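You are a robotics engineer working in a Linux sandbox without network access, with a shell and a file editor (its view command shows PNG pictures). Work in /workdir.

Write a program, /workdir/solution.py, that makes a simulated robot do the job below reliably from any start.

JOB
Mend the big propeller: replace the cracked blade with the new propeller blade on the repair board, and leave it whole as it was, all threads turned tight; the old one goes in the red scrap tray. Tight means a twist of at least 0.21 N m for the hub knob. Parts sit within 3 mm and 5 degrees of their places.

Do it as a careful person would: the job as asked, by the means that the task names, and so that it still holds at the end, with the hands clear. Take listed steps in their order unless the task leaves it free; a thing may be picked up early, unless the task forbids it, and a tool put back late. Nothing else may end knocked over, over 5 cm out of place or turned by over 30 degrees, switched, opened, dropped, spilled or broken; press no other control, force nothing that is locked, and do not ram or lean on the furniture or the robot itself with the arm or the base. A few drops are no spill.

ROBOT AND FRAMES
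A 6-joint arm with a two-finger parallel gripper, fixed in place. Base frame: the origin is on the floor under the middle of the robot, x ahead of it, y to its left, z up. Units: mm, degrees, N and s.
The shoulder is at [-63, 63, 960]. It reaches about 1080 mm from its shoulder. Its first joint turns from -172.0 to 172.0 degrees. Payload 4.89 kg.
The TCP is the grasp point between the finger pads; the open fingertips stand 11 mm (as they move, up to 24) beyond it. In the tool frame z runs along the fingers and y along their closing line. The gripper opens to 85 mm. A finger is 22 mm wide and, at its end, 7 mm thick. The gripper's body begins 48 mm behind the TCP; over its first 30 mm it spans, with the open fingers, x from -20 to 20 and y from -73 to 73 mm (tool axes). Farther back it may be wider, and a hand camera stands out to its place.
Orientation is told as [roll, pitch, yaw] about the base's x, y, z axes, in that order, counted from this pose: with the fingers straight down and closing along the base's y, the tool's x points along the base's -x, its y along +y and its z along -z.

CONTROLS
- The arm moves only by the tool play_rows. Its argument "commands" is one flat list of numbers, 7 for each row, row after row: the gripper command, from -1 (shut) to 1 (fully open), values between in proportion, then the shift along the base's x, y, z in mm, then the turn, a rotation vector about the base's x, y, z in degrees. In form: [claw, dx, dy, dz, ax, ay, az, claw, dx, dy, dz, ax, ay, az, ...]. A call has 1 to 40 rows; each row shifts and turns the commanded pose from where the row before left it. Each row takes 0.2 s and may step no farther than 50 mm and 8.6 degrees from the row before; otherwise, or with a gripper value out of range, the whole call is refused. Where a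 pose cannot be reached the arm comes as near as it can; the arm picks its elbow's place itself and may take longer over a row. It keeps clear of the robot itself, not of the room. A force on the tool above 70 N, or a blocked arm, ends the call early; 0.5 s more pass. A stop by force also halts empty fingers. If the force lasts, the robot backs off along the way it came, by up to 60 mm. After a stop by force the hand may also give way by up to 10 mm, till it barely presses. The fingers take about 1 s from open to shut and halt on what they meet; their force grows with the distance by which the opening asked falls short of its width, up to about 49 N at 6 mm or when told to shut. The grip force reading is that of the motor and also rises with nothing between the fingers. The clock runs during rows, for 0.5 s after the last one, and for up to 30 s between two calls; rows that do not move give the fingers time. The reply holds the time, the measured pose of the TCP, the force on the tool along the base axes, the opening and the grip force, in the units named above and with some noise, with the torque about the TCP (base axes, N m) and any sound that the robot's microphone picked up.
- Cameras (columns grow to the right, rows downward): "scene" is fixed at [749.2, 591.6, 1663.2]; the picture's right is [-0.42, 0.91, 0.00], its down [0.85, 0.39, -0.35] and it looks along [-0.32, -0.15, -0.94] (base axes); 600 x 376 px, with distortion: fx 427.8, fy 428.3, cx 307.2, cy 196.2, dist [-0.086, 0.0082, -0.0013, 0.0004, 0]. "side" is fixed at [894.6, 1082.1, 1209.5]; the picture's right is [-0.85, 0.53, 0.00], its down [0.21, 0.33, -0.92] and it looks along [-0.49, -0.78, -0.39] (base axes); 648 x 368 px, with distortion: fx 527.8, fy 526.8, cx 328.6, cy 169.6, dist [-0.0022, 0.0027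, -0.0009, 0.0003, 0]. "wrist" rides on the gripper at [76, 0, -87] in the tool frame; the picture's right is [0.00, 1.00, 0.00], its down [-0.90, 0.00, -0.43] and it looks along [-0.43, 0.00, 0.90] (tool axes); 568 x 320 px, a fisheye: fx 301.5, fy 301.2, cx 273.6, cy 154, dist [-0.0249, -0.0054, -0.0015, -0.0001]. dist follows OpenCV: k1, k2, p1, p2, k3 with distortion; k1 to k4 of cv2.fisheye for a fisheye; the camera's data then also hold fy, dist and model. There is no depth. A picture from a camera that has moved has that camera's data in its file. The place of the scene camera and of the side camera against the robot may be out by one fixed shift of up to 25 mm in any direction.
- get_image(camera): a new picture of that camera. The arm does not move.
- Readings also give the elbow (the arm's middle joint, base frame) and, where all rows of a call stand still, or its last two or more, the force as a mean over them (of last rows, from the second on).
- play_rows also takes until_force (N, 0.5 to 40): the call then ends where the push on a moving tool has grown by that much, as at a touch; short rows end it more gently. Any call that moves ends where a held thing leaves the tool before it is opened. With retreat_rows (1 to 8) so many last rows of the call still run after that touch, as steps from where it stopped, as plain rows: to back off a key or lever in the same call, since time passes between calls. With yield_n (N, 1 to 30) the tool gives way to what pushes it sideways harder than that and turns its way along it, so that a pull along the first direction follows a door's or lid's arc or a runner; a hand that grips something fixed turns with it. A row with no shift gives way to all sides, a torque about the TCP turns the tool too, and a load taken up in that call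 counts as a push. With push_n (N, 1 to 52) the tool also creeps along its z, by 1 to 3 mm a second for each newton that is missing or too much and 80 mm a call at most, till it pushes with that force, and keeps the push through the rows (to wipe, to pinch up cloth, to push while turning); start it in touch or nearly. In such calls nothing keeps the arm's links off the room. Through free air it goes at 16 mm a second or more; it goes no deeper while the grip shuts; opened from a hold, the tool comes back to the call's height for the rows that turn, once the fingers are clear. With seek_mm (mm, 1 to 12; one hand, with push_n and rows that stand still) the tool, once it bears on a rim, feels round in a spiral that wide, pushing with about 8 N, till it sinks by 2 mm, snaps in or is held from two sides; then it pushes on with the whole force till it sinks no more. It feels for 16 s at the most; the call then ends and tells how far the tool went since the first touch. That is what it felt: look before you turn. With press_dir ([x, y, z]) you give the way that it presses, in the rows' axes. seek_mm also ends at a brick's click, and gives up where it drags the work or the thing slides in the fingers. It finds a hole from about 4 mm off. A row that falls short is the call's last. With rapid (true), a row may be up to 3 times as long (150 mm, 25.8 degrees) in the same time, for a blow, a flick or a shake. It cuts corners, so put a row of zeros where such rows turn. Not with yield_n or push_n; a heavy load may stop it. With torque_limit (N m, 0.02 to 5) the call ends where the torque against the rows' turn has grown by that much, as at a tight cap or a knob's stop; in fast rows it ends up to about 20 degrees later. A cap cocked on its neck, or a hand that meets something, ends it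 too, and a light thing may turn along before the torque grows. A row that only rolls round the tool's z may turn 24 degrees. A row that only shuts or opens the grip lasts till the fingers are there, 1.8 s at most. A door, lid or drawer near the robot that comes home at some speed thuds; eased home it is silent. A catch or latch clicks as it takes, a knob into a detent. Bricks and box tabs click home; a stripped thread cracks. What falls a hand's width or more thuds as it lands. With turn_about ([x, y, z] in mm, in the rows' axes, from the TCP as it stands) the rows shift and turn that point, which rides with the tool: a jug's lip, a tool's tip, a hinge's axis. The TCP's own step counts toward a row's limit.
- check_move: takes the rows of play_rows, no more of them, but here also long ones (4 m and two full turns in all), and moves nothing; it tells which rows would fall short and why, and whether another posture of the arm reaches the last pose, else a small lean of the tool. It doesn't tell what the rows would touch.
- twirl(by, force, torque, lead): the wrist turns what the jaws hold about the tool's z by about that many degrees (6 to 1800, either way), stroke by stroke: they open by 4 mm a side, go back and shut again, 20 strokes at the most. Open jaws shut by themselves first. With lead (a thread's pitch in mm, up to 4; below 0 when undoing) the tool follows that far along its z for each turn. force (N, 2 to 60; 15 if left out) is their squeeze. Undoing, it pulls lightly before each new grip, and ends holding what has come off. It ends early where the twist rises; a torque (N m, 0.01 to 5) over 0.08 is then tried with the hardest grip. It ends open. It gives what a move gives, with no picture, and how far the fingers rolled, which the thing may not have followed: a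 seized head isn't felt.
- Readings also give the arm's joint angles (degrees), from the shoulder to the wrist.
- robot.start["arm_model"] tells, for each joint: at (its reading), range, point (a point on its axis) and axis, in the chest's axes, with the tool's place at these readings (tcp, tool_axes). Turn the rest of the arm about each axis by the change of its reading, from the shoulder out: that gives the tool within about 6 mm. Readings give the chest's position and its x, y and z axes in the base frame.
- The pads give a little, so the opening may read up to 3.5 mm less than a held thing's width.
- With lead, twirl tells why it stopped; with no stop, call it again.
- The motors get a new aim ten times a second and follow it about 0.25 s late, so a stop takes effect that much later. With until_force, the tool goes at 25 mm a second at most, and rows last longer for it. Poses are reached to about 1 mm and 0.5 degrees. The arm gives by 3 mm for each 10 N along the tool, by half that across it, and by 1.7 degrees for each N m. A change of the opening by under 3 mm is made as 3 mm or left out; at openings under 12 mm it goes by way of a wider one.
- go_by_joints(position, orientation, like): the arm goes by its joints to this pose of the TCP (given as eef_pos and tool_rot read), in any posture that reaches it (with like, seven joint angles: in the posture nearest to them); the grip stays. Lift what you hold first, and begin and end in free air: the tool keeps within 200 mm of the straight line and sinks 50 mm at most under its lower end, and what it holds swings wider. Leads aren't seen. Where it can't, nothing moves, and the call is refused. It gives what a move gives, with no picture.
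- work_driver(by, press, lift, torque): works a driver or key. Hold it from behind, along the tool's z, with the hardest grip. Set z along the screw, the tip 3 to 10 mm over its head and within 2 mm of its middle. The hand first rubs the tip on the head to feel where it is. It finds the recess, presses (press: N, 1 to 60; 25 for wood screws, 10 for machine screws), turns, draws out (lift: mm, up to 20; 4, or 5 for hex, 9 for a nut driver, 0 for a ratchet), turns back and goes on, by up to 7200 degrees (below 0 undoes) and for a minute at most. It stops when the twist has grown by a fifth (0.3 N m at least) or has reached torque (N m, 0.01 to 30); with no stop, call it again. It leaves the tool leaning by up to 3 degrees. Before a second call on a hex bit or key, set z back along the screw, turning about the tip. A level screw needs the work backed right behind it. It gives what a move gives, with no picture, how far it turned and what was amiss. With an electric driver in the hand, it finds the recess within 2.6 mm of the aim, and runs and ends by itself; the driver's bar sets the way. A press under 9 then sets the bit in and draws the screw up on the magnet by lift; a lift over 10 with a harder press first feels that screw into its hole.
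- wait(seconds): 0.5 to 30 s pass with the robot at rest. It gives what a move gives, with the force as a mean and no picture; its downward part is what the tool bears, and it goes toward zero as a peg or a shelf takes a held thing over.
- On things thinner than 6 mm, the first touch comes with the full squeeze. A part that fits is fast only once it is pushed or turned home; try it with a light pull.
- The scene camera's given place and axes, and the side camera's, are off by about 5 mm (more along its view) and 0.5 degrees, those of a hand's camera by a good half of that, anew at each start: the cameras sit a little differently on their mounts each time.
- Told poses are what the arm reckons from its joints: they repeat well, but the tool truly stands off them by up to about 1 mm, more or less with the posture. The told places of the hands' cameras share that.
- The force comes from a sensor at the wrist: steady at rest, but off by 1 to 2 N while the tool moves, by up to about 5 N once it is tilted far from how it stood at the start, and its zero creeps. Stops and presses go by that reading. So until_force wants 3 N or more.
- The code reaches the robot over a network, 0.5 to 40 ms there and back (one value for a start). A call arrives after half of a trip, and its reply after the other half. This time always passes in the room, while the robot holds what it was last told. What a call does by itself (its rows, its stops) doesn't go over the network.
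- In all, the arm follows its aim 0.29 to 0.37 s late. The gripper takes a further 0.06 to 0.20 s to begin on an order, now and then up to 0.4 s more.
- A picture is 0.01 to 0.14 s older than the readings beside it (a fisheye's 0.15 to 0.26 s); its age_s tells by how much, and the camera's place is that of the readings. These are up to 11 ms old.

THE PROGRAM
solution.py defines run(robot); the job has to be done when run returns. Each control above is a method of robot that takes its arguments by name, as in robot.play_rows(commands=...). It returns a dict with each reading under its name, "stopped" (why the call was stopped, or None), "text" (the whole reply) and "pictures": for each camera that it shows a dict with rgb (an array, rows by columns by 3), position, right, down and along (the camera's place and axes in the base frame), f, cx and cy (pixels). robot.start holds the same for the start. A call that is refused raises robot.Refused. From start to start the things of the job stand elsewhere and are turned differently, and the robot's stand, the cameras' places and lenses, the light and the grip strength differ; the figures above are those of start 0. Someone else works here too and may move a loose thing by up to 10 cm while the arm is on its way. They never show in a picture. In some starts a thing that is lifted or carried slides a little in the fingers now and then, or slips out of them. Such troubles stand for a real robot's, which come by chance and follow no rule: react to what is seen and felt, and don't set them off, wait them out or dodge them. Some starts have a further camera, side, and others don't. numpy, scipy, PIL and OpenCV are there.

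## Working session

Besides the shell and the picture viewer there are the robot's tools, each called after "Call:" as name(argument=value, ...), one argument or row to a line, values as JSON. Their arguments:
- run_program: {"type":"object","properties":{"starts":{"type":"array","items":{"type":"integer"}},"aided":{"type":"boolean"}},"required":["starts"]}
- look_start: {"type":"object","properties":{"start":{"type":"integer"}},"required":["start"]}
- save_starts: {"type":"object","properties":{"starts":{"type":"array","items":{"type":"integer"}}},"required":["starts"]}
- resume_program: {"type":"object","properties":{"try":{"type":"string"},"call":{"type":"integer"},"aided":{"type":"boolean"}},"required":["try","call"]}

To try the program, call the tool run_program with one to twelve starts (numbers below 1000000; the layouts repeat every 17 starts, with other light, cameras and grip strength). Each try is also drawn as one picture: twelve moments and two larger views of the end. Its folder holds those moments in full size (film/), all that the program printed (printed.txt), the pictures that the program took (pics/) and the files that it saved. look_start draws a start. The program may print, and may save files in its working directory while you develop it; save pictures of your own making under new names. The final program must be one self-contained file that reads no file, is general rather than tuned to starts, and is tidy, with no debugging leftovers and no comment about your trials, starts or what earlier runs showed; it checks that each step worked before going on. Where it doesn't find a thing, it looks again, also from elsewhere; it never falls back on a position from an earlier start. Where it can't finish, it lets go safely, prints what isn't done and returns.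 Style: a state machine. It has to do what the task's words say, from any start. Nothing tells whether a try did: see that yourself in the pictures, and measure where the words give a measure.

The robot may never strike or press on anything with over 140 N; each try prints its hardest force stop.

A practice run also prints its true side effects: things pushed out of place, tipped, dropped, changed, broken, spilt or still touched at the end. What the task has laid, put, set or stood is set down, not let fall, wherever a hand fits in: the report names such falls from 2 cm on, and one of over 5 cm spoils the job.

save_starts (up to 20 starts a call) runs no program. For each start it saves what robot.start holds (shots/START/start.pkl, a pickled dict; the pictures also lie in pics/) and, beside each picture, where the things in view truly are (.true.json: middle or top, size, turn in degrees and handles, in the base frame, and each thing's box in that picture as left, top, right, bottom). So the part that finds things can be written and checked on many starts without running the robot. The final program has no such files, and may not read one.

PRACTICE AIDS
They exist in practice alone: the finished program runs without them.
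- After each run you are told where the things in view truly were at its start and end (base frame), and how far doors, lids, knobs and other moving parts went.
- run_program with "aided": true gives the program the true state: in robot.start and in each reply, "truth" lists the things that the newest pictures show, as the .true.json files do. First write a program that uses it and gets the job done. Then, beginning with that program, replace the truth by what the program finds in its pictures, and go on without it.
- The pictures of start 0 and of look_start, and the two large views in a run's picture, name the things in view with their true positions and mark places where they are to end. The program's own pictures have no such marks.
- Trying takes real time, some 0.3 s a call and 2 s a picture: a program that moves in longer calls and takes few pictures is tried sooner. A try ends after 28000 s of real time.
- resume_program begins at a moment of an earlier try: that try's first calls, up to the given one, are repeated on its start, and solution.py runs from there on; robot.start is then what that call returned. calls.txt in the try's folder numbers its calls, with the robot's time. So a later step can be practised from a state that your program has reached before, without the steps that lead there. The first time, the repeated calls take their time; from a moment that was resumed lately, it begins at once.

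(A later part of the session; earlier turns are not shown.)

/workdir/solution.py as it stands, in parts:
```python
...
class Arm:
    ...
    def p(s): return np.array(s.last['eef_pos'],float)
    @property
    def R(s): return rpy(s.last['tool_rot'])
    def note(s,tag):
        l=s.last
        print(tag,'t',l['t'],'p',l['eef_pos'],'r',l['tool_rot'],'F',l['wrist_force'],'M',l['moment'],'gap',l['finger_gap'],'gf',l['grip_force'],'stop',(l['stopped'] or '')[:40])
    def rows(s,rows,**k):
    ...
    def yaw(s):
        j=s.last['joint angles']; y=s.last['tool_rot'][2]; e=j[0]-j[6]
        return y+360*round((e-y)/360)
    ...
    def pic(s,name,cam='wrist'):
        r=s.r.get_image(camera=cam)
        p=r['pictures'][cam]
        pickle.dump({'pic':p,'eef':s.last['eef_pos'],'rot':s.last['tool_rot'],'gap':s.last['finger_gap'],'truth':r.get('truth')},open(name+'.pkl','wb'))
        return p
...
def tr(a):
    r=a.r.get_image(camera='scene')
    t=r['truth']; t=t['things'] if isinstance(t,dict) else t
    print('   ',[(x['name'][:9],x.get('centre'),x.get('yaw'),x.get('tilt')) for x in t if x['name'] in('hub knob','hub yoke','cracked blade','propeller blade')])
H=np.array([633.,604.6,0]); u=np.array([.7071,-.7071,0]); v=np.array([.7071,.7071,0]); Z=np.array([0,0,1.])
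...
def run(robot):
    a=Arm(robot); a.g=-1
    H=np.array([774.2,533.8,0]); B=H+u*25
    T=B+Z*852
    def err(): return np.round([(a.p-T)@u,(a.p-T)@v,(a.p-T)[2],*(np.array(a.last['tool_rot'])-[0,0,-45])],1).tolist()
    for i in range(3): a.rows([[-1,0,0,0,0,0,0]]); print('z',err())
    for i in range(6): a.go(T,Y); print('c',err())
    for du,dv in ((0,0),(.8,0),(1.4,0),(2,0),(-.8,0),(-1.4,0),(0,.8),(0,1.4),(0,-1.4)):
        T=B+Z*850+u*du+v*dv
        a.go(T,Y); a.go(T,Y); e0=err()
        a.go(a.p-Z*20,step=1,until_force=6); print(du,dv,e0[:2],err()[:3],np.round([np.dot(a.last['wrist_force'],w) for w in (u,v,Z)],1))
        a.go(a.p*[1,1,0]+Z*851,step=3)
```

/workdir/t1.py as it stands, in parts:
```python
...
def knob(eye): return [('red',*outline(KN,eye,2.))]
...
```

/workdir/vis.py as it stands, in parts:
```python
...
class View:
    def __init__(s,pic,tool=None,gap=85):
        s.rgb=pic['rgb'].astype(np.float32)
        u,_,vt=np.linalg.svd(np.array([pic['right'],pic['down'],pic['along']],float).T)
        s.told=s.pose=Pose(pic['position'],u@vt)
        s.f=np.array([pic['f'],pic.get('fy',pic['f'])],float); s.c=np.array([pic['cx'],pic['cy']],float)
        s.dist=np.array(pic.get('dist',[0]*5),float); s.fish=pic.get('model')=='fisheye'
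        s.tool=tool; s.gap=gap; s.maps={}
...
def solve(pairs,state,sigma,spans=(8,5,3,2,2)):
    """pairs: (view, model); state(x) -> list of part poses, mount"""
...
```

```bash
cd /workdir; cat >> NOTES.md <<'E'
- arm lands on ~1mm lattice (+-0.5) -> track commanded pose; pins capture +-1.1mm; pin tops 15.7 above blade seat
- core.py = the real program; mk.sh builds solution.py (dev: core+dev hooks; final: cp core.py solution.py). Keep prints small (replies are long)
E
cat > core.py <<'E'
"""Mend the big propeller.

A state machine undoes the hub knob, lays knob and yoke aside, puts the cracked blade in the
scrap tray, sets the new blade on the hub's pins, puts the yoke back and tightens the knob.
Things are found by their colours and then measured by fitting their shapes to picture edges.
Units are mm, degrees, N and N m.
"""
from itertools import product

import cv2
import numpy as np
from scipy.spatial.transform import Rotation

UP = np.array([0.0, 0.0, 1.0])


class Setback(Exception):
    """A step did not work out and has to be begun anew."""


# ---------------------------------------------------------------- geometry

def turn(vector):
    return Rotation.from_rotvec(np.asarray(vector, float), degrees=True).as_matrix()


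def euler(angles):
    return Rotation.from_euler("xyz", angles, degrees=True).as_matrix()


def wrap(angle):
    return (angle + 180.0) % 360.0 - 180.0


def ramp(x, zero, one):
    return np.clip((x - zero) / (one - zero), 0.0, 1.0)


class Pose:
    """A frame: its origin p and its axes, the columns of R."""

    def __init__(self, p, R=np.eye(3)):
        self.p, self.R = np.array(p, float), np.array(R, float)

    def __matmul__(self, other):
        return Pose(self.p + self.R @ other.p, self.R @ other.R)

    def inverse(self):
        return Pose(-self.R.T @ self.p, self.R.T)

    def out(self, points):
        return np.asarray(points, float) @ self.R.T + self.p

    def into(self, points):
        return (np.asarray(points, float) - self.p) @ self.R

    def moved(self, x=0, y=0, z=0, roll=0, pitch=0, yaw=0):
        """This frame, shifted along and turned about its own axes."""
        return self @ Pose([x, y, z], turn([roll, pitch, yaw]))

    def raised(self, height):
        return Pose(self.p + height * UP, self.R)

    def at_height(self, z):
        return self.raised(z - self.p[2])

    @property
    def angles(self):
        return Rotation.from_matrix(self.R).as_euler("xyz", degrees=True)

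    @property
    def yaw(self):
        return float(np.degrees(np.arctan2(self.R[1, 0], self.R[0, 0])))

    @property
    def tilt(self):
        return float(np.degrees(np.arccos(np.clip(self.R[2, 2], -1, 1))))

    @property
    def rotation(self):
        return float(np.degrees(Rotation.from_matrix(self.R).magnitude()))


def level(p, yaw):
    return Pose(p, turn([0, 0, yaw]))


def between(a, b, share):
    swing = Rotation.from_matrix(b.R @ a.R.T).as_rotvec(degrees=True)
    return Pose(a.p + (b.p - a.p) * share, turn(swing * share) @ a.R)


def box_points(box, spacing):
    """Points on the faces of a box (low corner, high corner)."""
    low, high = np.asarray(box, float)
    axes = [np.linspace(a, b, int(np.ceil((b - a) / spacing)) + 1) for a, b in zip(low, high)]
    grid = np.array(list(product(*axes)))
    return grid[(np.isclose(grid, low) | np.isclose(grid, high)).any(1)]


def distance_to(blocks, points):
    """The least signed distance of the points from blocks (frame, low corner, high corner)."""
    least = np.inf
    for frame, low, high in blocks:
        local = frame.into(points)
        excess = np.maximum(np.subtract(low, local), np.subtract(local, high))
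        outside = np.linalg.norm(np.maximum(excess, 0), axis=1)
        least = min(least, (outside + np.minimum(excess.max(1), 0)).min())
    return least


# ---------------------------------------------------------------- the hand
# The hand's frame lies at the TCP. With the fingers straight down its z is up, its y is the
# closing line and the camera sits towards its -x.

def finger_reach(gap):
    """How far the fingertips stand beyond the TCP."""
    return float(np.interp(gap, [0, 18, 28, 50, 70, 85], [23.6, 24.2, 23.4, 20.8, 16.0, 10.8]))


def finger_boxes(gap):
    tip, half = -finger_reach(gap), gap / 2
    left = [([-11, half, tip], [11, half + 7.5, tip + 38]),
            ([-12, half + 5, tip + 14], [12, half + 16, tip + 50]),
            ([-19, half + 2, tip + 36], [19, half + 30, 50])]
    right = [([lo[0], -hi[1], lo[2]], [hi[0], -lo[1], hi[2]]) for lo, hi in left]
    return left + right


HAND_BODY = np.vstack([box_points(box, 14) for box in (
    ([-22, -73, 48], [22, 73, 78]), ([-42, -48, 78], [42, 48, 200]),
    ([-100, -25, 72], [-42, 25, 115]))])


def hand_points(*gaps):
    return np.vstack([HAND_BODY] + [box_points(b, 5) for gap in gaps for b in finger_boxes(gap)])


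# ---------------------------------------------------------------- pictures

RED, BLUE, ORANGE, DARK, WOOD = range(5)


class View:
    """A picture with its camera. For the hand's camera, hand and gap tell where the fingers are."""

    def __init__(self, picture, mount=np.zeros(6), hand=None, gap=None):
        self.rgb = cv2.GaussianBlur(np.asarray(picture["rgb"], np.float32), (0, 0), 0.6)
        u, _, vt = np.linalg.svd(np.array([picture[k] for k in ("right", "down", "along")]).T)
        self.told = Pose(picture["position"], u @ vt)
        self.pose = self.told.moved(*mount)
        self.focus = np.array([picture["f"], picture.get("fy", picture["f"])], float)
        self.centre = np.array([picture["cx"], picture["cy"]], float)
        self.dist = np.array(picture.get("dist", np.zeros(5)), float)
        self.fisheye = picture.get("model") == "fisheye"
        self.hand = hand

        r, g, b = cv2.split(self.rgb)
        self.channels = {"blue": b - 0.5 * r, "red": r - g, "orange": r - 0.6 * g - 0.4 * b,
                         "dark": -r, "either": r, "hole": 80 * np.log((r + g + b) / 3 + 8)}
        green, yellow, warm = g / (r + 5), (g - b) / (r + 5), (r - b) / (r + 30)
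        blue = ramp((b - r) / (b + r + 20), 0.12, 0.28) * ramp(b / (g + 5), 1.0, 1.15)
        self.colours = np.dstack([
            ramp(green, 0.55, 0.42) * ramp(yellow, 0.2, 0.13) * ramp(r, 35, 60),
            blue,
            ramp(green, 0.66, 0.57) * ramp(yellow, 0.15, 0.24) * ramp(r, 70, 110),
            ramp(warm, 0.34, 0.22) * ramp(r, 200, 150) * (1 - blue),
            ramp(green, 0.66, 0.73) * ramp(warm, 0.15, 0.25)])

        self.open = np.zeros(r.shape, np.uint8)
        self.open[3:-3, 3:-3] = 1
        if hand is not None:
            for box in finger_boxes(gap):
                self.cover(self.open, hand.out(box_points(box, 12)), 1)

    def project(self, points, pose=None):
        local = (pose or self.pose).into(points)
        x, y, z = local[..., 0], local[..., 1], local[..., 2]
        k = self.dist
        if self.fisheye:
            radius = np.hypot(x, y) + 1e-9
            angle = np.minimum(np.arctan2(radius, z), 1.4)
            s = angle * angle
            scale = angle * (1 + s * (k[0] + s * (k[1] + s * (k[2] + s * k[3])))) / radius
            a, b = x * scale, y * scale
        else:
            x, y = np.clip([x, y] / np.maximum(z, 1.0), -1.3, 1.3)
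            s = x * x + y * y
            scale = 1 + s * (k[0] + s * (k[1] + s * k[4]))
            a = x * scale + 2 * k[2] * x * y + k[3] * (s + 2 * x * x)
            b = y * scale + 2 * k[3] * x * y + k[2] * (s + 2 * y * y)
        return np.stack([a, b], -1) * self.focus + self.centre

    def on_plane(self, pixels, z):
        """Where the pixels' rays meet the level plane at height z."""
        flat = ((np.asarray(pixels, float) - self.centre) / self.focus).reshape(-1, 1, 2)
        undistort = cv2.fisheye.undistortPoints if self.fisheye else cv2.undistortPoints
        rays = np.c_[undistort(flat, np.eye(3), self.dist)[:, 0], np.ones(len(flat))] @ self.pose.R.T
        return self.pose.p + rays * ((z - self.pose.p[2]) / np.minimum(rays[:, 2], -0.05))[:, None]

    def cover(self, mask, points, margin):
        """Clear from the mask what a convex solid hides."""
        hull = cv2.convexHull(np.round(self.project(points)).astype(np.int32))
        cv2.fillConvexPoly(mask, hull, 0)
        cv2.polylines(mask, [hull], True, 0, 2 * margin)

    def without(self, solids):
        mask = self.open.copy()
        for points in solids:
            self.cover(mask, points, 2)
        return mask

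    def index(self, points):
        pixels = np.round(self.project(points)).astype(int)
        height, width = self.open.shape
        return np.clip(pixels[..., 1], 0, height - 1), np.clip(pixels[..., 0], 0, width - 1)

    def sample(self, channel, pixels):
        pixels = pixels.astype(np.float32)
        return cv2.remap(self.channels[channel], pixels[..., 0], pixels[..., 1], cv2.INTER_CUBIC,
                         borderMode=cv2.BORDER_REPLICATE)


# ---------------------------------------------------------------- the shapes of the things

def slab(x0, x1, width, z0, z1, corner):
    arc = np.radians(np.linspace(0, 90, 5))
    return np.array([(x + sx * corner * np.cos(a), sy * (width / 2 - corner * (1 - np.sin(a))), z)
                     for x, sx in ((x0 + corner, -1), (x1 - corner, 1))
                     for sy in (-1, 1) for a in arc for z in (z0, z1)])


def circle(x, z, radius, count):
    a = (np.arange(count) + 0.5) * 2 * np.pi / count
    return np.c_[x + radius * np.cos(a), radius * np.sin(a), np.full(count, z)]


def blade_section(x, chord, thickness, twist, z):
    a = np.arange(16) * np.pi / 8
    ellipse = np.c_[np.zeros(16), chord / 2 * np.cos(a), thickness / 2 * np.sin(a)]
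    return Pose([x, 0, z], turn([twist, 0, 0])).out(ellipse)


def outline(solid, eye, spacing, keep=None):
    """Points and tangents along a convex solid's silhouette as seen from eye."""
    ahead = solid.mean(0) - eye
    ahead /= np.linalg.norm(ahead)
    right = np.cross(ahead, [0.31, 0.57, 0.76])
    rays = solid - eye
    flat = np.c_[rays @ right, rays @ np.cross(ahead, right)] / (rays @ ahead)[:, None]
    loop = solid[cv2.convexHull((1000 * flat).astype(np.float32), returnPoints=False).ravel()]
    sides = np.roll(loop, -1, 0) - loop
    lengths = np.linalg.norm(sides, axis=1) + 1e-9
    starts = np.r_[0, np.cumsum(lengths)]
    along = np.arange(spacing / 2, starts[-1], spacing)
    i = np.searchsorted(starts, along, "right") - 1
    tangents = sides[i] / lengths[i, None]
    points = loop[i] + tangents * (along - starts[i])[:, None]
    kept = slice(None) if keep is None else keep(*points.T)
    return points[kept], tangents[kept]


def holes(channel, places, half, eye):
    """The rims of through holes (x, radius) on that face of a plate which looks towards eye."""
    side, rims = np.sign(eye[2]), []
    for x, radius in places:
        if abs(eye[2]) - half > 0.4 * np.linalg.norm(eye - [x, 0, 0]):
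            points = circle(x, side * half, radius, 14)
            rims.append((channel, points, side * np.cross(UP, points - [x, 0, 0]) / radius))
    return rims


YOKE_SOLID = slab(-41, 41, 18, -4.5, 4.5, 3.7)
KNOB_SOLID = np.vstack([circle(0, z, r, 36) for r, z in ((13.56, -7.5), (13.73, 6.0), (12, 7.5))])
ROOT_SOLID = slab(-16, 16, 18, -4, 4, 1)
WING = [blade_section(*s) for s in (
    (16, 18.5, 7, 20, 0), (30, 27.6, 5.5, 24, 0), (51, 35.8, 4.5, 22, 0), (76, 33.8, 3.8, 18, -0.5),
    (106, 27.7, 3.2, 15, -2), (133.6, 20.5, 2.6, 13, -3.8), (149, 15.1, 2.3, 10, -4.3),
    (160.3, 5.7, 2, 10, -5.5))]
TRAY_SOLID = slab(-106.3, 106.3, 80, 0, 25, 4)

# The hub's frame lies in the middle of the seated yoke, with x towards the blade to be replaced.
BOARD_Z, PLATE_Z, PINS_Z, STUD_Z, KNOB_TOP_Z = -58.5, -12.5, 3.2, 10.5, 19.5
SEATS = {"knob": Pose([0, 0, 12]), "yoke": Pose([0, 0, 0]), "new blade": Pose([25, 0, -8.5]),
         "cracked blade": Pose([25, 0, -8.5]), "sound blade": level([-25, 0, -8.5], 180)}
STAND = [([-135, -25, BOARD_Z], [135, 25, -47]), ([-10, -10, BOARD_Z], [10, 10, -17]),
         ([-40, -8.5, -17.5], [40, 8.5, PLATE_Z]), ([-34, -3, PLATE_Z], [34, 3, PINS_Z]),
         ([-3, -3, PLATE_Z], [3, 3, STUD_Z]), ([114, -17, BOARD_Z], [122, 17, -7]),
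         ([-122, -17, BOARD_Z], [-114, 17, -7])]
BLADE_RESTS = [([-16, -9, -16], [16, 9, -4]), ([89, -21, -16], [97, 21, 2])]
TRAY_BOXES = [([-107, -40, 0], [107, 40, 4]), ([-107, -40, 0], [107, -37, 26]),
              ([-107, 37, 0], [107, 40, 26]), ([-107, -40, 0], [-104, 40, 26]),
              ([104, -40, 0], [107, 40, 26])]


def yoke_edges(eye):
    rim = outline(YOKE_SOLID, eye, 2, lambda x, y, z: (abs(x) < 37) | (z * np.sign(eye[2]) > 4))
    return [("blue", *rim)] + holes(
        "blue", ((-31, 2.85), (-17, 2.85), (0, 3.3), (17, 2.85), (31, 2.85)), 4.5, eye)


def knob_edges(eye):
    return [("red", *outline(KNOB_SOLID, eye, 1.5))]


def hub_edges(eye):
    """The yoke with the knob on it."""
    rim = outline(YOKE_SOLID, eye, 2, lambda x, y, z: (abs(x) > 22) & (z > 4))
    return ([("blue", *rim), ("red", *outline(KNOB_SOLID + SEATS["knob"].p, eye, 2))]
            + holes("blue", ((-31, 2.85), (31, 2.85)), 4.5, eye))


def plate_edges(end):
    """What shows of the hub's lower plate from above, between the sound blade and x = end."""
    solid = slab(-9, end, 17, PLATE_Z - 0.1, PLATE_Z, 0.3)
    return lambda eye: [("blue", *outline(solid, eye, 1.5, lambda x, y, z: (x > -8) | (end < 10)))]


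def root_edges(eye):
    return holes("hole", ((-8, 2.85), (6, 2.85)), 4, eye)


def blade_edges(eye):
    rim = outline(ROOT_SOLID, eye, 2, lambda x, y, z: (x < 13) & (z * np.sign(eye[2]) > 3.9))
    edges = [("either", *rim), ("orange", *outline(np.vstack(WING[5:]), eye, 1.5))]
    for a, b in zip(WING[:5], WING[1:6]):
        edges.append(("either", *outline(
            np.vstack([a, b]), eye, 2.5, lambda x, y, z: (x > a[0, 0] + 1) & (x < b[0, 0] - 1))))
    return edges + root_edges(eye)


def tray_edges(eye):
    return [("red", *outline(TRAY_SOLID, eye, 5))]


def grid(xs, ys, z):
    return np.array([(x, y, z) for x in xs for y in ys], float)


class Shape:
    """How a thing looks and how it is held.

    probes: (colour, weight, points); a weight below zero tells that the colour must not be there.
    anchors: points that a blob of the first probes' colour, about spot mm wide, may stand for.
    width: across the jaws. under, rest: how far the gripped underside and the lowest point lie
    below the origin.
    """

    def __init__(self, solids, edges, probes, anchors, spot, yaws, width=0, under=0, rest=0):
        self.solids, self.edges = solids, edges
        self.anchors, self.spot, self.yaws = anchors, spot, yaws
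        self.width, self.under, self.rest = width, under, rest
        self.points = np.vstack([p for _, _, p in probes])
        self.colours = np.concatenate([np.full(len(p), c) for c, _, p in probes])
        self.weights = np.concatenate([np.full(len(p), w / len(p)) for _, w, p in probes])
        self.weights /= np.abs(self.weights).sum()
        self.boxes = [(s.min(0), s.max(0)) for s in solids]
        self.shell = np.vstack([box_points(box, 8) for box in self.boxes])


KNOB = Shape([KNOB_SOLID], knob_edges,
             [(RED, 1, np.vstack([circle(0, 0, 4, 5), circle(0, 0, 9, 10)])),
              (RED, -1, circle(0, 0, 21, 16))],
             [[0, 0, 0]], 20, [0], 27, 7.5, 7.5)
YOKE = Shape([YOKE_SOLID], yoke_edges,
             [(BLUE, 2, grid((-38, -24, -9, 9, 24, 38), (-5, 0, 5), 1)),
              (BLUE, -1, np.vstack([grid(range(-40, 41, 16), (-16, 16), 0), grid((-48, 48), (-5, 5), 0)]))],
             [[-24, 0, 0], [0, 0, 0], [24, 0, 0]], 12, range(0, 180, 12), 18, 4.5, 4.5)
BLADE = Shape([ROOT_SOLID, np.vstack(WING)], blade_edges,
              [(ORANGE, 1, np.vstack([grid((139, 146), (-5, 0, 5), -4), grid((155,), (0,), -5)])),
               (ORANGE, -0.3, np.vstack([grid((140, 155), (-16, 16), -4), grid((168,), (-5, 5), -5)])),
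               (DARK, 2, np.vstack([grid((-12, 0, 12, 28, 128), (-6, 6), 0),
                                    grid((45, 65, 85, 110), (-10, 0, 10), 0)])),
               (DARK, -1, np.vstack([grid((-10, 10, 130), (-17, 17), 0), grid((-24,), (-5, 5), 0),
                                     grid((45, 70, 110), (-23, 23), 0)]))],
              [[145, 0, -4]], 14, range(0, 360, 6), 18, 4, 6)
TRAY = Shape([TRAY_SOLID], tray_edges,
             [(RED, 1, grid((-96, -65, -30, 30, 65, 96), (-31, 31), 15)),
              (RED, -1, np.vstack([grid(range(-90, 91, 36), (-54, 54), 12), grid((-121, 121), (-25, 0, 25), 12)]))],
             [[-55, 0, 15], [0, 0, 15], [55, 0, 15]], 55, range(0, 180, 8))
PROPELLER = Shape([YOKE_SOLID], hub_edges,
                  [(RED, 1, circle(0, 16, 7, 8)), (RED, -0.5, circle(0, 12, 26, 10)),
                   (BLUE, 1.5, grid((-37, -24, 24, 37), (-4, 4), 3)),
                   (DARK, 1, grid((-145, -120, -90, -60, 60, 90, 120, 145), (-5, 5), -9)),
                   (ORANGE, 1, grid((-175, -165, 165, 175), (-3, 3), -13))],
                  [[0, 0, 15]], 20, range(0, 180, 5))
SHAPES = {"knob": KNOB, "yoke": YOKE, "new blade": BLADE, "cracked blade": BLADE,
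          "sound blade": BLADE, "tray": TRAY}


# ---------------------------------------------------------------- finding things by colour

def likeness(sights, shape, origins, axes):
    """How well the colours fit the shape at each of many poses, from -1 to 1.

    sights: pairs of a view and the mask of its pixels that count.
    """
    points = origins[:, None] + shape.points @ axes.transpose(0, 2, 1)
    total = 0.0
    for view, mask in sights:
        rows, columns = view.index(points)
        total += ((2 * view.colours[rows, columns, shape.colours] - 1) * mask[rows, columns]) @ shape.weights
    return total / len(sights)


def polish(sights, shape, pose, spread):
    """The pose near the given one at which the colours fit best, and how well they do."""
    random, spread = np.random.default_rng(0), np.array(spread, float)
    pivot = shape.points.mean(0)
    for _ in range(9):
        steps = random.normal(size=(250, 6)) * spread
        axes = pose.R @ turn(steps[:, 3:])
        scores = likeness(sights, shape, pose.out(pivot + steps[:, :3]) - axes @ pivot, axes)
        best = np.argsort(-scores)[:20]
        pose = pose.moved(*pivot).moved(*steps[best].mean(0)).moved(*-pivot)
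        spread = 0.4 * spread + 0.6 * steps[best].std(0)
    return float(scores[best].mean()), pose


def blobs(view, mask, shape, z):
    """The pixels that lie best within patches of the shape's leading colour."""
    size = 2 * int(shape.spot * view.focus[0] / max(abs(view.pose.p[2] - z), 60) / 2.6) + 1
    patch = cv2.GaussianBlur(view.colours[..., shape.colours[0]] * mask, (0, 0), max(size / 3, 1))
    peaks = (patch >= cv2.dilate(patch, np.ones((size + 2, size + 2)))) & (patch > 0.3)
    rows, columns = np.nonzero(peaks)
    found = []
    for i in np.argsort(-patch[rows, columns]):
        pixel = np.array([columns[i], rows[i]], float)
        if len(found) < 60 and all(np.abs(pixel - other).max() > size for other in found):
            found.append(pixel)
    return np.array(found)


def spot(sights, shape, heights, spread, near=None, radius=np.inf, count=5):
    """Likely poses of the shape in the sights, the best first, each with its likeness."""
    seeds = [view.on_plane(pixels, z) for view, mask in sights
             for pixels in [blobs(view, mask, shape, np.mean(heights))] if len(pixels) for z in heights]
    seeds = np.vstack(seeds + [np.zeros((0, 3))])
    if near is not None:
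        seeds = seeds[np.linalg.norm(seeds[:, :2] - near[:2], axis=1) < radius]
    if not len(seeds):
        return []
    origins, axes, scores = [], [], []
    for yaw, anchor in product(shape.yaws, shape.anchors):
        R = turn([0, 0, yaw])
        origins.append(seeds - R @ anchor)
        axes.append(np.broadcast_to(R, (len(seeds), 3, 3)))
        scores.append(likeness(sights, shape, origins[-1], axes[-1]))
    origins, axes, scores = np.vstack(origins), np.vstack(axes), np.concatenate(scores)
    found = []
    while len(found) < count and scores.max() > 0:
        i = scores.argmax()
        found.append(polish(sights, shape, Pose(origins[i], axes[i]), spread))
        scores[np.linalg.norm(origins - origins[i], axis=1) < 25] = 0
    return sorted(found, key=lambda item: -item[0])


def crack_marks(view, pose):
    """The share of a blade's face that thin bright lines take up."""
    xs, ys = np.meshgrid(np.arange(40, 125, 0.7), np.arange(-9, 9.1, 0.7))
    face = view.sample("either", view.project(pose.out(np.dstack([xs, ys, 0.3 * ys + 1 - xs / 50]))))
    ridges = cv2.morphologyEx(face, cv2.MORPH_TOPHAT, np.ones((9, 9), np.uint8))
    return float(np.mean(ridges > 35))


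# ---------------------------------------------------------------- measuring things by their edges

def find_edges(view, pose, edges, span):
    """For the model's edge points: the nearby picture edge, its normal and a weight."""
    found = [(np.zeros((0, 3)), np.zeros((0, 2)), np.zeros((0, 2)), np.zeros(0))]
    for channel, points, tangents in edges(pose.into(view.pose.p)):
        seen = view.open[view.index(pose.out(points))] > 0
        if not seen.any():
            continue
        points, tangents = points[seen], tangents[seen]
        pixels = view.project(pose.out(points))
        along = view.project(pose.out(points + 0.1 * tangents)) - pixels
        along /= np.linalg.norm(along, axis=1)[:, None] + 1e-12
        normals = np.c_[along[:, 1], -along[:, 0]]
        steps = np.arange(-span - 1, span + 1.01, 0.5)
        line = pixels[:, None] + normals[:, None] * steps[:, None]
        profile = np.mean([view.sample(channel, line + k * along[:, None]) for k in (-0.8, 0, 0.8)], 0)
        slope = profile[:, :-2] - profile[:, 2:]
        if channel == "either":
            slope = np.abs(slope)
        before, here, after, steps = slope[:, :-2], slope[:, 1:-1], slope[:, 2:], steps[2:-2]
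        peak = (here >= before) & (here >= after)
        pick = np.argmax(np.where(peak, here * np.exp(-0.5 * (steps / span) ** 2), -1), 1)
        a, b, c, peak = (m[np.arange(len(pick)), pick] for m in (before, here, after, peak))
        offset = steps[pick] + 0.25 * np.clip((a - c) / np.minimum(a - 2 * b + c, -1e-6), -1, 1)
        found.append((points, pixels + normals * offset[:, None], normals, peak * ramp(b, 2, 10)))
    return [np.concatenate(column) for column in zip(*found)]


def adjust(views, edges, pose, spread, spans=(8, 5, 3, 2, 2), mount=None):
    """Fit a shape's pose to the views, and with mount given also the hand camera's mounting.

    spread: how far x, y, z, roll, pitch and yaw may be off. Returns the share of the model's
    edge points that a picture edge bears out, the pose and the mounting.
    """
    calibrate = mount is not None
    scale = np.r_[spread, [4, 4, 6, 0.4, 0.4, 0.4] if calibrate else []] + 1e-6
    x = np.r_[np.zeros(6), mount if calibrate else []] / scale

    def state(x):
        values = x * scale
        return pose.moved(*values[:6]), [v.told.moved(*values[6:]) if calibrate else v.pose for v in views]

    def misses(x):
        thing, cameras = state(x)
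        return np.concatenate([((view.project(thing.out(points), camera) - pixels) * normals).sum(1)
                               for view, camera, (points, pixels, normals, _) in zip(views, cameras, found)])

    for span in spans:
        thing, cameras = state(x)
        for view, camera in zip(views, cameras):
            view.pose = camera
        found = [find_edges(view, thing, edges, span) for view in views]
        strength = np.concatenate([item[3] for item in found])
        if len(strength) < 12:
            return 0.0, pose, mount
        miss = misses(x)
        slopes = np.stack([(misses(x + d) - miss) * 1e3 for d in 1e-3 * np.eye(len(x))], 1)
        step = np.zeros(len(x))
        for i in range(6):
            weights = strength / (1 + ((miss + slopes @ step) / max(0.4, span / 4 * (1 - i / 8))) ** 2)
            weighted = slopes.T * weights
            step = np.linalg.solve(weighted @ slopes + np.eye(len(x)), -weighted @ miss - x)
        x = x + step
    return float(np.mean(strength * (np.abs(misses(x)) < 1))), state(x)[0], (x * scale)[6:]


# ---------------------------------------------------------------- the arm

class Arm:
    """Moves the hand's frame and keeps track of the commanded pose."""

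    def __init__(self, robot):
        self.robot, self.claw, self.load = robot, 1.0, None
        self.take(robot.start)

    def take(self, reply):
        """Start from a reply after which the commanded pose is not known."""
        self.reply, self.readings, self.still = reply, 1, False
        self.aim = self.pose

    @property
    def pose(self):
        return Pose(self.reply["eef_pos"], euler(self.reply["tool_rot"]))

    @property
    def gap(self):
        return self.reply["finger_gap"]

    def wrist_zero(self, pose):
        """The hand's yaw at which the last joint stands in the middle of its range."""
        now = self.pose.p
        swing = np.degrees(np.arctan2(pose.p[1], pose.p[0]) - np.arctan2(now[1], now[0]))
        return self.reply["joint angles"][0] + wrap(swing)

    def can_turn_to(self, pose):
        return abs(wrap(pose.yaw - self.wrist_zero(pose))) < 163

    def rows_to(self, goal, step):
        joints, zero = self.reply["joint angles"], self.wrist_zero(goal)
        start, end = self.aim.angles, goal.angles
        start[2] = joints[0] - joints[-1] + wrap(start[2] - joints[0] + joints[-1])
        end[2] = start[2] + wrap(end[2] - start[2])
        if abs(end[2] - zero) > 168 and abs(end[2] - start[2]) > 5:
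            end[2] = zero + wrap(end[2] - zero)
        shift = goal.p - self.aim.p
        count = int(max(1, np.ceil(np.linalg.norm(shift) / step), np.ceil(np.linalg.norm(end - start) / 7.5)))
        turns = Rotation.from_euler("xyz", np.linspace(start, end, count + 1), degrees=True)
        swings = (turns[1:] * turns[:-1].inv()).as_rotvec(degrees=True)
        return [[self.claw, *(shift / count), *swing] for swing in swings]

    def play(self, rows, **options):
        for i in range(0, len(rows), 40):
            commands = [float(number) for row in rows[i:i + 40] for number in row]
            self.reply = self.robot.play_rows(commands=commands, **options)
            if self.reply["stopped"]:
                break
        why = self.reply["stopped"] or ""
        if "left the tool" in why or (self.load and self.gap < self.load - 5):
            self.load = None
            self.take(self.reply)
            raise Setback("the part slipped out of the fingers")
        return why

    def move(self, goal, step=40, touch=None):
        """Go straight to goal. With touch, stop at so many N and tell whether that happened."""
        start = self.aim
        why = self.play(self.rows_to(goal, step), **({"until_force": touch} if touch else {}))
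        self.still = False
        if why and touch and "as much as was asked" in why:
            way = goal.p - start.p
            self.aim = between(start, goal, (self.pose.p - start.p) @ way / max(way @ way, 1e-9))
            return True
        if why:
            self.take(self.reply)
            raise Setback("the arm was stopped: " + why)
        self.aim = goal
        miss = goal.inverse() @ self.pose
        if np.linalg.norm(miss.p) > 8 or miss.rotation > 5:
            self.play(self.rows_to(start, 40))
            self.aim = start
            raise Setback("the arm did not reach its goal")
        if np.linalg.norm(self.reply["wrist_force"]) < 2.5:
            self.readings += 1
            self.aim = between(goal, self.pose, 1 / min(self.readings, 8))
        return False

    def hold(self, rows=2):
        self.play([[self.claw, 0, 0, 0, 0, 0, 0]] * rows)
        self.still = True

    def open(self, gap):
        self.claw, self.load = min(2 * gap / 85 - 1, 1.0), None
        self.hold(4)

    def grip(self, width):
        """Shut the fingers and tell whether they hold something of that width."""
        self.claw = -1.0
        self.hold(5)
        self.load = self.gap if width - 3.5 < self.gap < width + 2 else None
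        return self.load is not None

    def twirl(self, **options):
        self.take(self.robot.twirl(**options))
        self.claw, self.load = 2 * self.gap / 85 - 1, None
        return self.reply["stopped"] or ""

    def look(self, mount):
        if not self.still:
            self.hold()
        return View(self.robot.get_image(camera="wrist")["pictures"]["wrist"], mount, self.pose, self.gap)


# ---------------------------------------------------------------- the job

TRAVEL_Z = 58           # the empty hand travels so high over the hub's frame
TIP_MARGIN = 1.3        # fingertips stay so far above a gripped part's underside
PITCH = 1.0             # of the knob's thread
TIGHT = 0.32            # the twist that the knob is tightened with
TRIES = 8               # for each state


class Mender:
    """The state machine. Each state is a method that returns the name of the next state."""

    def __init__(self, robot):
        self.robot, self.arm = robot, Arm(robot)
        self.mount = np.zeros(6)    # correction of the hand camera's told pose
        self.hub = None
        self.front = 1              # the sign of the hub's y towards the robot
        self.places = {}            # where each thing was last seen or put
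        self.fixed = []             # further blocks to keep clear of
        self.overviews = []
        self.held, self.grip = None, None   # the held part's name and its pose in the hand

    def run(self):
        state, visits = "survey", {}
        while state != "done":
            visits[state] = visits.get(state, 0) + 1
            if visits[state] > TRIES:
                return self.give_up(state)
            try:
                state = getattr(self, state)()
            except (Setback, self.robot.Refused) as why:
                print(f"{state}: {why}")
                self.regain()
        print("The propeller is mended.")

    def regain(self):
        """After a setback: lay down what is still held and lift the hand clear."""
        for _ in range(3):
            try:
                if self.arm.load:
                    self.lay_aside()
                self.held = None
                if self.hub is not None:
                    self.arm.open(max(self.arm.gap + 4, 20))
                    self.rise()
                return
            except (Setback, self.robot.Refused) as why:
                print(f"clearing the hand: {why}")

    def give_up(self, state):
        self.regain()
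        print(f"Not done: the job stopped at '{state.replace('_', ' ')}'; this and all later steps are left.")

    # ------------------------------------------------------------ states

    def survey(self):
        """Find the propeller, tell its blades apart, calibrate the camera and find the rest."""
        self.hub = self.find_propeller()
        self.calibrate()
        self.places = {name: self.seat(name) for name in ("knob", "yoke", "cracked blade", "sound blade")}
        self.fixed = []
        self.overviews = [self.overview(0)]
        for name in ("tray", "new blade"):
            self.locate(name)
        spare = self.places["new blade"]
        if spare.p[2] - self.board > 11:
            self.fixed = [(spare, *box) for box in BLADE_RESTS]
        return "unscrew_knob"

    def unscrew_knob(self):
        if not self.measure_hub(hub_edges, 30):
            self.locate("knob")
            if not self.seated("knob", 2.5, 10):
                return "park_knob"
        self.travel(self.over_knob(self.hub.yaw, 0), 42)
        if self.arm.move(self.over_knob(self.hub.yaw, 0), 5, touch=8):
            raise Setback("the fingers did not get round the knob")
        for _ in range(7):
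            why = self.arm.twirl(by=-1800, force=15, lead=-PITCH)
            if "come off" in why and self.arm.grip(KNOB.width):
                self.take_over("knob", Pose([0, 0, self.tip_height(KNOB) - finger_reach(KNOB.width)]))
                self.arm.move(self.arm.aim.raised(8), 4)
                self.lay_aside()
                return "park_knob"
            if why:
                break
            self.centre_on_hub()
        raise Setback("the knob did not come off" + (why and ": " + why))

    def park_knob(self):
        return "park_yoke" if self.park("knob") else "park_knob"

    def park_yoke(self):
        return "scrap_blade" if self.park("yoke") else "park_yoke"

    def scrap_blade(self):
        self.locate("tray")
        if self.seated("cracked blade", 0.1, 0.1):
            self.measure_hub(plate_edges(9), 76)
        else:
            self.locate("cracked blade")
            if self.in_tray():
                return "fit_blade"
        self.pick("cracked blade")
        if not self.plain_grip(20):
            self.lay_aside()
            return "scrap_blade"
        for _ in range(3):
            tray = self.places["tray"]
            ways = [level(tray.p, tray.yaw + yaw).moved(-72.5, 0, 4 + BLADE.rest) for yaw in (0, 180)]
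            goal = min(ways, key=lambda way: abs(wrap(way.yaw - self.hub.yaw)))
            self.carry(goal)
            self.locate("tray")
            if np.linalg.norm(self.places["tray"].p - tray.p) < 5 and abs(wrap(self.places["tray"].yaw - tray.yaw)) < 3:
                self.carry(goal)
                if self.set_down(goal):
                    return "scrap_blade"
        raise Setback("the blade did not go into the tray")

    def fit_blade(self):
        self.locate("new blade")
        if self.seated("new blade", 2.0, 3):
            return "fit_yoke"
        if not self.measure_hub(plate_edges(40), 70):
            raise Setback("the hub's pins are not to be seen")
        if self.fetch("new blade"):
            self.insert(PINS_Z - PLATE_Z)
        return "fit_blade"

    def fit_yoke(self):
        self.locate("yoke")
        if self.seated("yoke", 2.0, 3):
            return "fit_knob"
        self.measure_hub(plate_edges(9), 76)
        if self.fetch("yoke"):
            self.insert(STUD_Z + YOKE.under)
        return "fit_yoke"

    def fit_knob(self):
        if not self.measure_hub(yoke_edges, 30):
            self.locate("knob")
            if self.seated("knob", 2.0, 5, 8):
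                return "tighten_knob"
        self.locate("knob")
        if not self.fetch("knob"):
            return "fit_knob"
        on_stud = self.hub.moved(z=STUD_Z + KNOB.under)
        self.carry(on_stud, 7)
        self.measure_grip()
        if np.abs(self.grip.p[:2]).max() > 1.5:
            raise Setback("the knob sits off the middle of the fingers")
        self.arm.move(self.hand_for(on_stud.raised(5)), 5)
        if not self.arm.move(self.hand_for(on_stud.raised(-6)), 1, touch=5):
            raise Setback("the knob did not meet the stud")
        self.arm.twirl(by=900, force=15, lead=PITCH, torque=TIGHT)
        self.held, self.places["knob"] = None, on_stud.raised(-2.5)
        return "tighten_knob"

    def tighten_knob(self):
        if self.arm.pose.p[2] > self.over_knob(0, 9).p[2] or np.linalg.norm(self.hub.into(self.arm.pose.p)[:2]) > 4:
            rise = np.clip(self.knob_top() - self.hub.p[2] - KNOB_TOP_Z, 0, 7)
            self.travel(self.over_knob(self.hub.yaw, rise), 42)
            if self.arm.move(self.over_knob(self.hub.yaw, rise), 5, touch=8):
                raise Setback("the fingers did not get round the knob")
        tight = False
        for _ in range(4):
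            self.centre_on_hub()
            why = self.arm.twirl(by=900, force=15, lead=PITCH, torque=TIGHT)
            tight = "torque" in why
            if why:
                break
        self.arm.open(42)
        self.rise()
        self.locate("knob")
        if not self.seated("knob", 2.5, 10, 8):
            return "fit_knob"
        rise = self.knob_top() - self.hub.p[2] - KNOB_TOP_Z
        if tight and rise < 1.2:
            return "check"
        print(f"tighten_knob: the knob stands {rise:.1f} mm high and is {'tight' if tight else 'loose'}")
        return "unscrew_knob" if tight or rise > 5 else "tighten_knob"

    def check(self):
        self.locate("tray")
        self.locate("cracked blade")
        if not self.in_tray():
            self.pick("cracked blade")
            self.lay_aside()
            return "check"
        self.arm.open(60)
        self.rise()
        self.arm.move(self.hub.moved(y=60 * self.front, z=160))
        return "done"

    # ------------------------------------------------------------ where things are

    @property
    def board(self):
        return self.hub.p[2] + BOARD_Z

    def seat(self, name):
        return self.hub @ SEATS[name]

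    def seated(self, name, distance, angle, height=0):
        """Whether the part was seen in its seat on the hub, or at most so much higher."""
        if name not in self.places:
            return False
        miss = self.seat(name).inverse() @ self.places[name]
        miss.p[2] -= np.clip(miss.p[2], 0, height)
        return np.linalg.norm(miss.p) < distance and (miss.tilt if name == "knob" else miss.rotation) < angle

    def in_tray(self):
        points = self.places["tray"].into(self.places["cracked blade"].out(np.vstack(BLADE.solids)))
        return bool((np.abs(points[:, :2]) < [107, 40]).all() and points[:, 2].max() < 27)

    def blocks(self, but=None):
        """All that stands on the board, as boxes."""
        wall = sorted([-46 * self.front, -55 * self.front])
        blocks = [(self.hub, *box) for box in STAND] + self.fixed
        blocks.append((self.hub, [-300, wall[0], BOARD_Z], [300, wall[1], BOARD_Z + 22]))
        for name, pose in self.places.items():
            if name != but:
                blocks += [(pose, *box) for box in (TRAY_BOXES if name == "tray" else SHAPES[name].boxes)]
        return blocks

    def sights(self, views, name):
        """The views, without the pixels of known things that look like the one named."""
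        alike = {"knob": ["tray"], "tray": ["knob"], "yoke": []}.get(
            name, [other for other in SHAPES if SHAPES[other] is BLADE and other != name])
        solids = [self.places[other].out(solid) for other in alike if other in self.places
                  for solid in SHAPES[other].solids]
        if name == "yoke":
            solids.append(self.hub.out(slab(-40, 40, 17, PLATE_Z - 5, PLATE_Z, 1)))
        if self.held:
            solids += [(self.arm.pose @ self.grip).out(solid) for solid in SHAPES[self.held].solids]
        return [(view, view.without(solids)) for view in views]

    # ------------------------------------------------------------ looking

    def look_from(self, hand):
        self.travel(hand, lower=True)
        return self.arm.look(self.mount)

    def facing_board(self, x, y, z):
        """A hand pose over the hub's frame (y towards the robot) with the camera on the robot's side."""
        return self.hub.moved(x, y * self.front, z, yaw=-90 * self.front)

    def overview(self, number):
        spots = [(0, 85, 220), (-130, 20, 170), (130, 20, 170), (0, -70, 200), (-230, 130, 220), (230, 130, 220)]
        return self.look_from(self.facing_board(*spots[number % len(spots)]))

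    def find_propeller(self):
        """The hub's frame, roughly: from the room's cameras first, then from the hand's."""
        start, heights = self.arm.pose, np.arange(600, 1001, 20)
        for attempt in range(6):
            pictures = self.robot.start["pictures"]
            if attempt:
                swing = turn([0, 0, (0, 25, -25, 50, -50, 0)[attempt]])
                self.arm.move(Pose(swing @ start.p + 60 * UP, swing @ start.R))
                views = [self.arm.look(self.mount)] + [
                    View(self.robot.get_image(camera=name)["pictures"][name]) for name in pictures if name != "wrist"]
            else:
                views = [View(picture) for name, picture in pictures.items() if name != "wrist"]
            found = [item for view in views
                     for item in spot([(view, view.open)], PROPELLER, heights, [4, 4, 10, 0, 0, 2], count=3)]
            for score, rough in sorted(found, key=lambda item: -item[0])[:2]:
                if score < 0.45:
                    break
                self.set_hub(rough)
                view = self.overview(0)
                seen = spot([(view, view.open)], PROPELLER, rough.p[2] + np.arange(-60, 91, 10),
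                            [3, 3, 5, 0, 0, 1.5], rough.p, 130, 2)
                if seen and seen[0][0] > 0.6:
                    return seen[0][1]
        self.hub = None
        raise Setback("the propeller is not to be seen")

    def set_hub(self, pose):
        self.hub = level(pose.p, pose.yaw)
        self.front = 1 if self.hub.into([0, 0, 0])[1] > 0 else -1

    def calibrate(self):
        """Measure the hub and the camera's mounting together, from all round and by one touch."""
        self.set_hub(self.hub)
        self.arm.open(85)
        views = [self.look_from(self.facing_board(x, 0, 95)) for x in (-105, 105)]
        _, pose = polish([(view, view.open) for view in views], PROPELLER, self.hub, [3, 3, 6, 0, 0, 1])
        marks = [np.mean([crack_marks(view, pose.moved(yaw=yaw) @ SEATS["new blade"])
                          for view in views if abs(pose.moved(yaw=yaw).into(view.pose.p)[0] - 105) < 60])
                 for yaw in (0, 180)]
        if max(marks) < 0.02 + 2 * min(marks):
            raise Setback("the cracked blade cannot be told from the sound one")
        self.set_hub(pose.moved(yaw=180 * int(np.argmax(marks))))
        self.fit_mount(views, 8, (14, 10, 6, 4, 2))
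        views += [self.look_from(self.hub.moved(x, 0, z, yaw=yaw))
                  for x, z, yaw in ((-25, 62, 180), (0, 58, -90 * self.front), (60, 120, 0), (15, 58, 0))]
        self.fit_mount(views, 8, (12, 8, 5, 3, 2))
        self.hub = self.hub.at_height(self.knob_top() - KNOB_TOP_Z)
        self.fit_mount(views, 0, (10, 6, 4, 3, 2, 2))

    def fit_mount(self, views, height_spread, spans):
        score, pose, mount = adjust(views, hub_edges, self.hub, [10, 10, height_spread, 0, 0, 3], spans, self.mount)
        if score < 0.6:
            raise Setback("the hub does not show clearly")
        self.set_hub(pose)
        self.mount = mount

    def knob_top(self):
        """The height of the knob on the hub, felt with shut fingers."""
        seated = self.hub.moved(z=KNOB_TOP_Z + finger_reach(0))
        self.travel(seated, 0)
        if not self.arm.move(seated.raised(-10), 2, touch=4):
            raise Setback("the knob is not on the hub")
        self.arm.move(self.arm.aim.raised(-1.2))
        top = self.arm.pose.p[2] - finger_reach(0)
        self.rise()
        return top

    def measure_hub(self, edges, x):
        """Look at the hub from x along it and follow a small shift of the stand."""
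        for shift, height in ((0, TRAVEL_Z), (-12, TRAVEL_Z + 20)):
            view = self.look_from(self.hub.moved(x + shift, 0, height))
            score, pose, _ = adjust([view], edges, self.hub, [2, 2, 0, 0, 0, 0.3])
            if score > 0.65:
                mounted = [name for name in SEATS if self.seated(name, 0.1, 0.1)]
                self.hub = pose
                self.places.update({name: self.seat(name) for name in mounted})
                return True
        return False

    def locate(self, name):
        """Measure a thing's pose: where it was last, or else wherever it can be spotted."""
        last, shape = self.places.pop(name, None), SHAPES[name]
        if last is not None and self.inspect(name, last):
            return self.places[name]
        heights = self.board + np.array([15] if shape is TRAY else [-5, 6, 16, 28, 40, 52, 64])
        spread = [5, 5, 0, 0, 0, 3] if shape is TRAY else [4, 3, 4, 0, 5, 3]
        self.overviews = self.overviews if last is None and len(self.overviews) == 1 else [self.overview(0)]
        views, refuted = list(self.overviews), []
        for number in range(1, 7):
            for score, guess in spot(self.sights(views[-3:], name), shape, heights, spread, self.hub.p, 520):
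                if score > 0.3 and all(np.linalg.norm(guess.p - p) > 12 for p in refuted):
                    if self.inspect(name, guess):
                        return self.places[name]
                    refuted.append(guess.p)
                    break
            views.append(self.overview(number))
        self.overviews = []
        raise Setback(f"the {name} is not to be found")

    def inspect(self, name, guess):
        """Look at a thing closely from two sides; note its pose if it is there."""
        shape = SHAPES[name]
        guess = self.canonical(name, guess)
        middle = level(guess.out([60 if shape is BLADE else 0, 0, 0]), guess.yaw)
        middle = middle.at_height(self.hub.p[2] + TRAVEL_Z)
        if shape is TRAY:
            spread, views = [6, 6, 1, 0, 0, 3], [self.look_from(self.reachable(middle.moved(z=25), 40))]
        else:
            side = self.hub.moved(yaw=-90 * self.front).yaw
            across = min((middle.moved(yaw=yaw) for yaw in (90, -90)), key=lambda p: abs(wrap(p.yaw - side)))
            spread = [4, 4, 4, 0, 4, 4]
            views = [self.look_from(self.reachable(across, 5)), self.look_from(self.reachable(middle, 0))]
        sights = self.sights(views, name)
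        fits = []
        for start in (guess, polish(sights, shape, guess, spread)[1]):
            for attitude in self.attitudes(name, start):
                score, pose, _ = adjust(views, shape.edges, attitude, spread[:3] + [spread[4] * 2] + spread[4:])
                colours = likeness(sights, shape, pose.p[None], pose.R[None])[0]
                fits.append((score if colours > 0.15 else 0, pose))
        score, pose = max(fits, key=lambda fit: fit[0])
        if score < 0.55 or (name == "new blade" and crack_marks(views[0], pose) > 0.03):
            return False
        self.places[name] = self.canonical(name, pose)
        return True

    def reachable(self, hand, ahead):
        """The hand pose, or its opposite if the wrist cannot turn to it, moved so far ahead."""
        return (hand if self.arm.can_turn_to(hand) else hand.moved(yaw=180)).moved(ahead)

    @staticmethod
    def attitudes(name, pose):
        """The ways in which a thing may lie at this pose."""
        if name == "knob":
            return [level(pose.p, 0)] + [level(pose.p, yaw).moved(pitch=90) for yaw in range(0, 180, 30)]
        rolls = {"tray": [0], "yoke": [0, 45, -45, 90]}.get(name, [0, 35, -35, 180])
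        return [pose.moved(roll=roll) for roll in rolls]

    def canonical(self, name, pose):
        """Of the poses that look the same, the one most like the hub's."""
        if name in ("yoke", "knob") and pose.R[2, 2] < 0:
            pose = pose.moved(roll=180)
        yaws = {"knob": range(0, 360, 2), "yoke": (0, 180), "tray": (0, 180)}.get(name, (0,))
        return max((pose.moved(yaw=yaw) for yaw in yaws), key=lambda p: np.trace(self.hub.R.T @ p.R))

    def measure_grip(self):
        """See how the part sits in the fingers now."""
        shape, view = SHAPES[self.held], self.arm.look(self.mount)
        edges = root_edges if shape is BLADE else shape.edges
        spread = {YOKE: [2, 0.5, 2, 0, 3, 0.3], KNOB: [1.5, 0.5, 1.5, 0, 0, 0], BLADE: [1, 0.5, 0.7, 0, 2, 0]}[shape]
        score, pose, _ = adjust([view], edges, view.hand @ self.grip, spread, (6, 4, 3, 2))
        if score > 0.5:
            self.grip = view.hand.inverse() @ pose
        return score > 0.5

    # ------------------------------------------------------------ moving the hand

    def rise(self):
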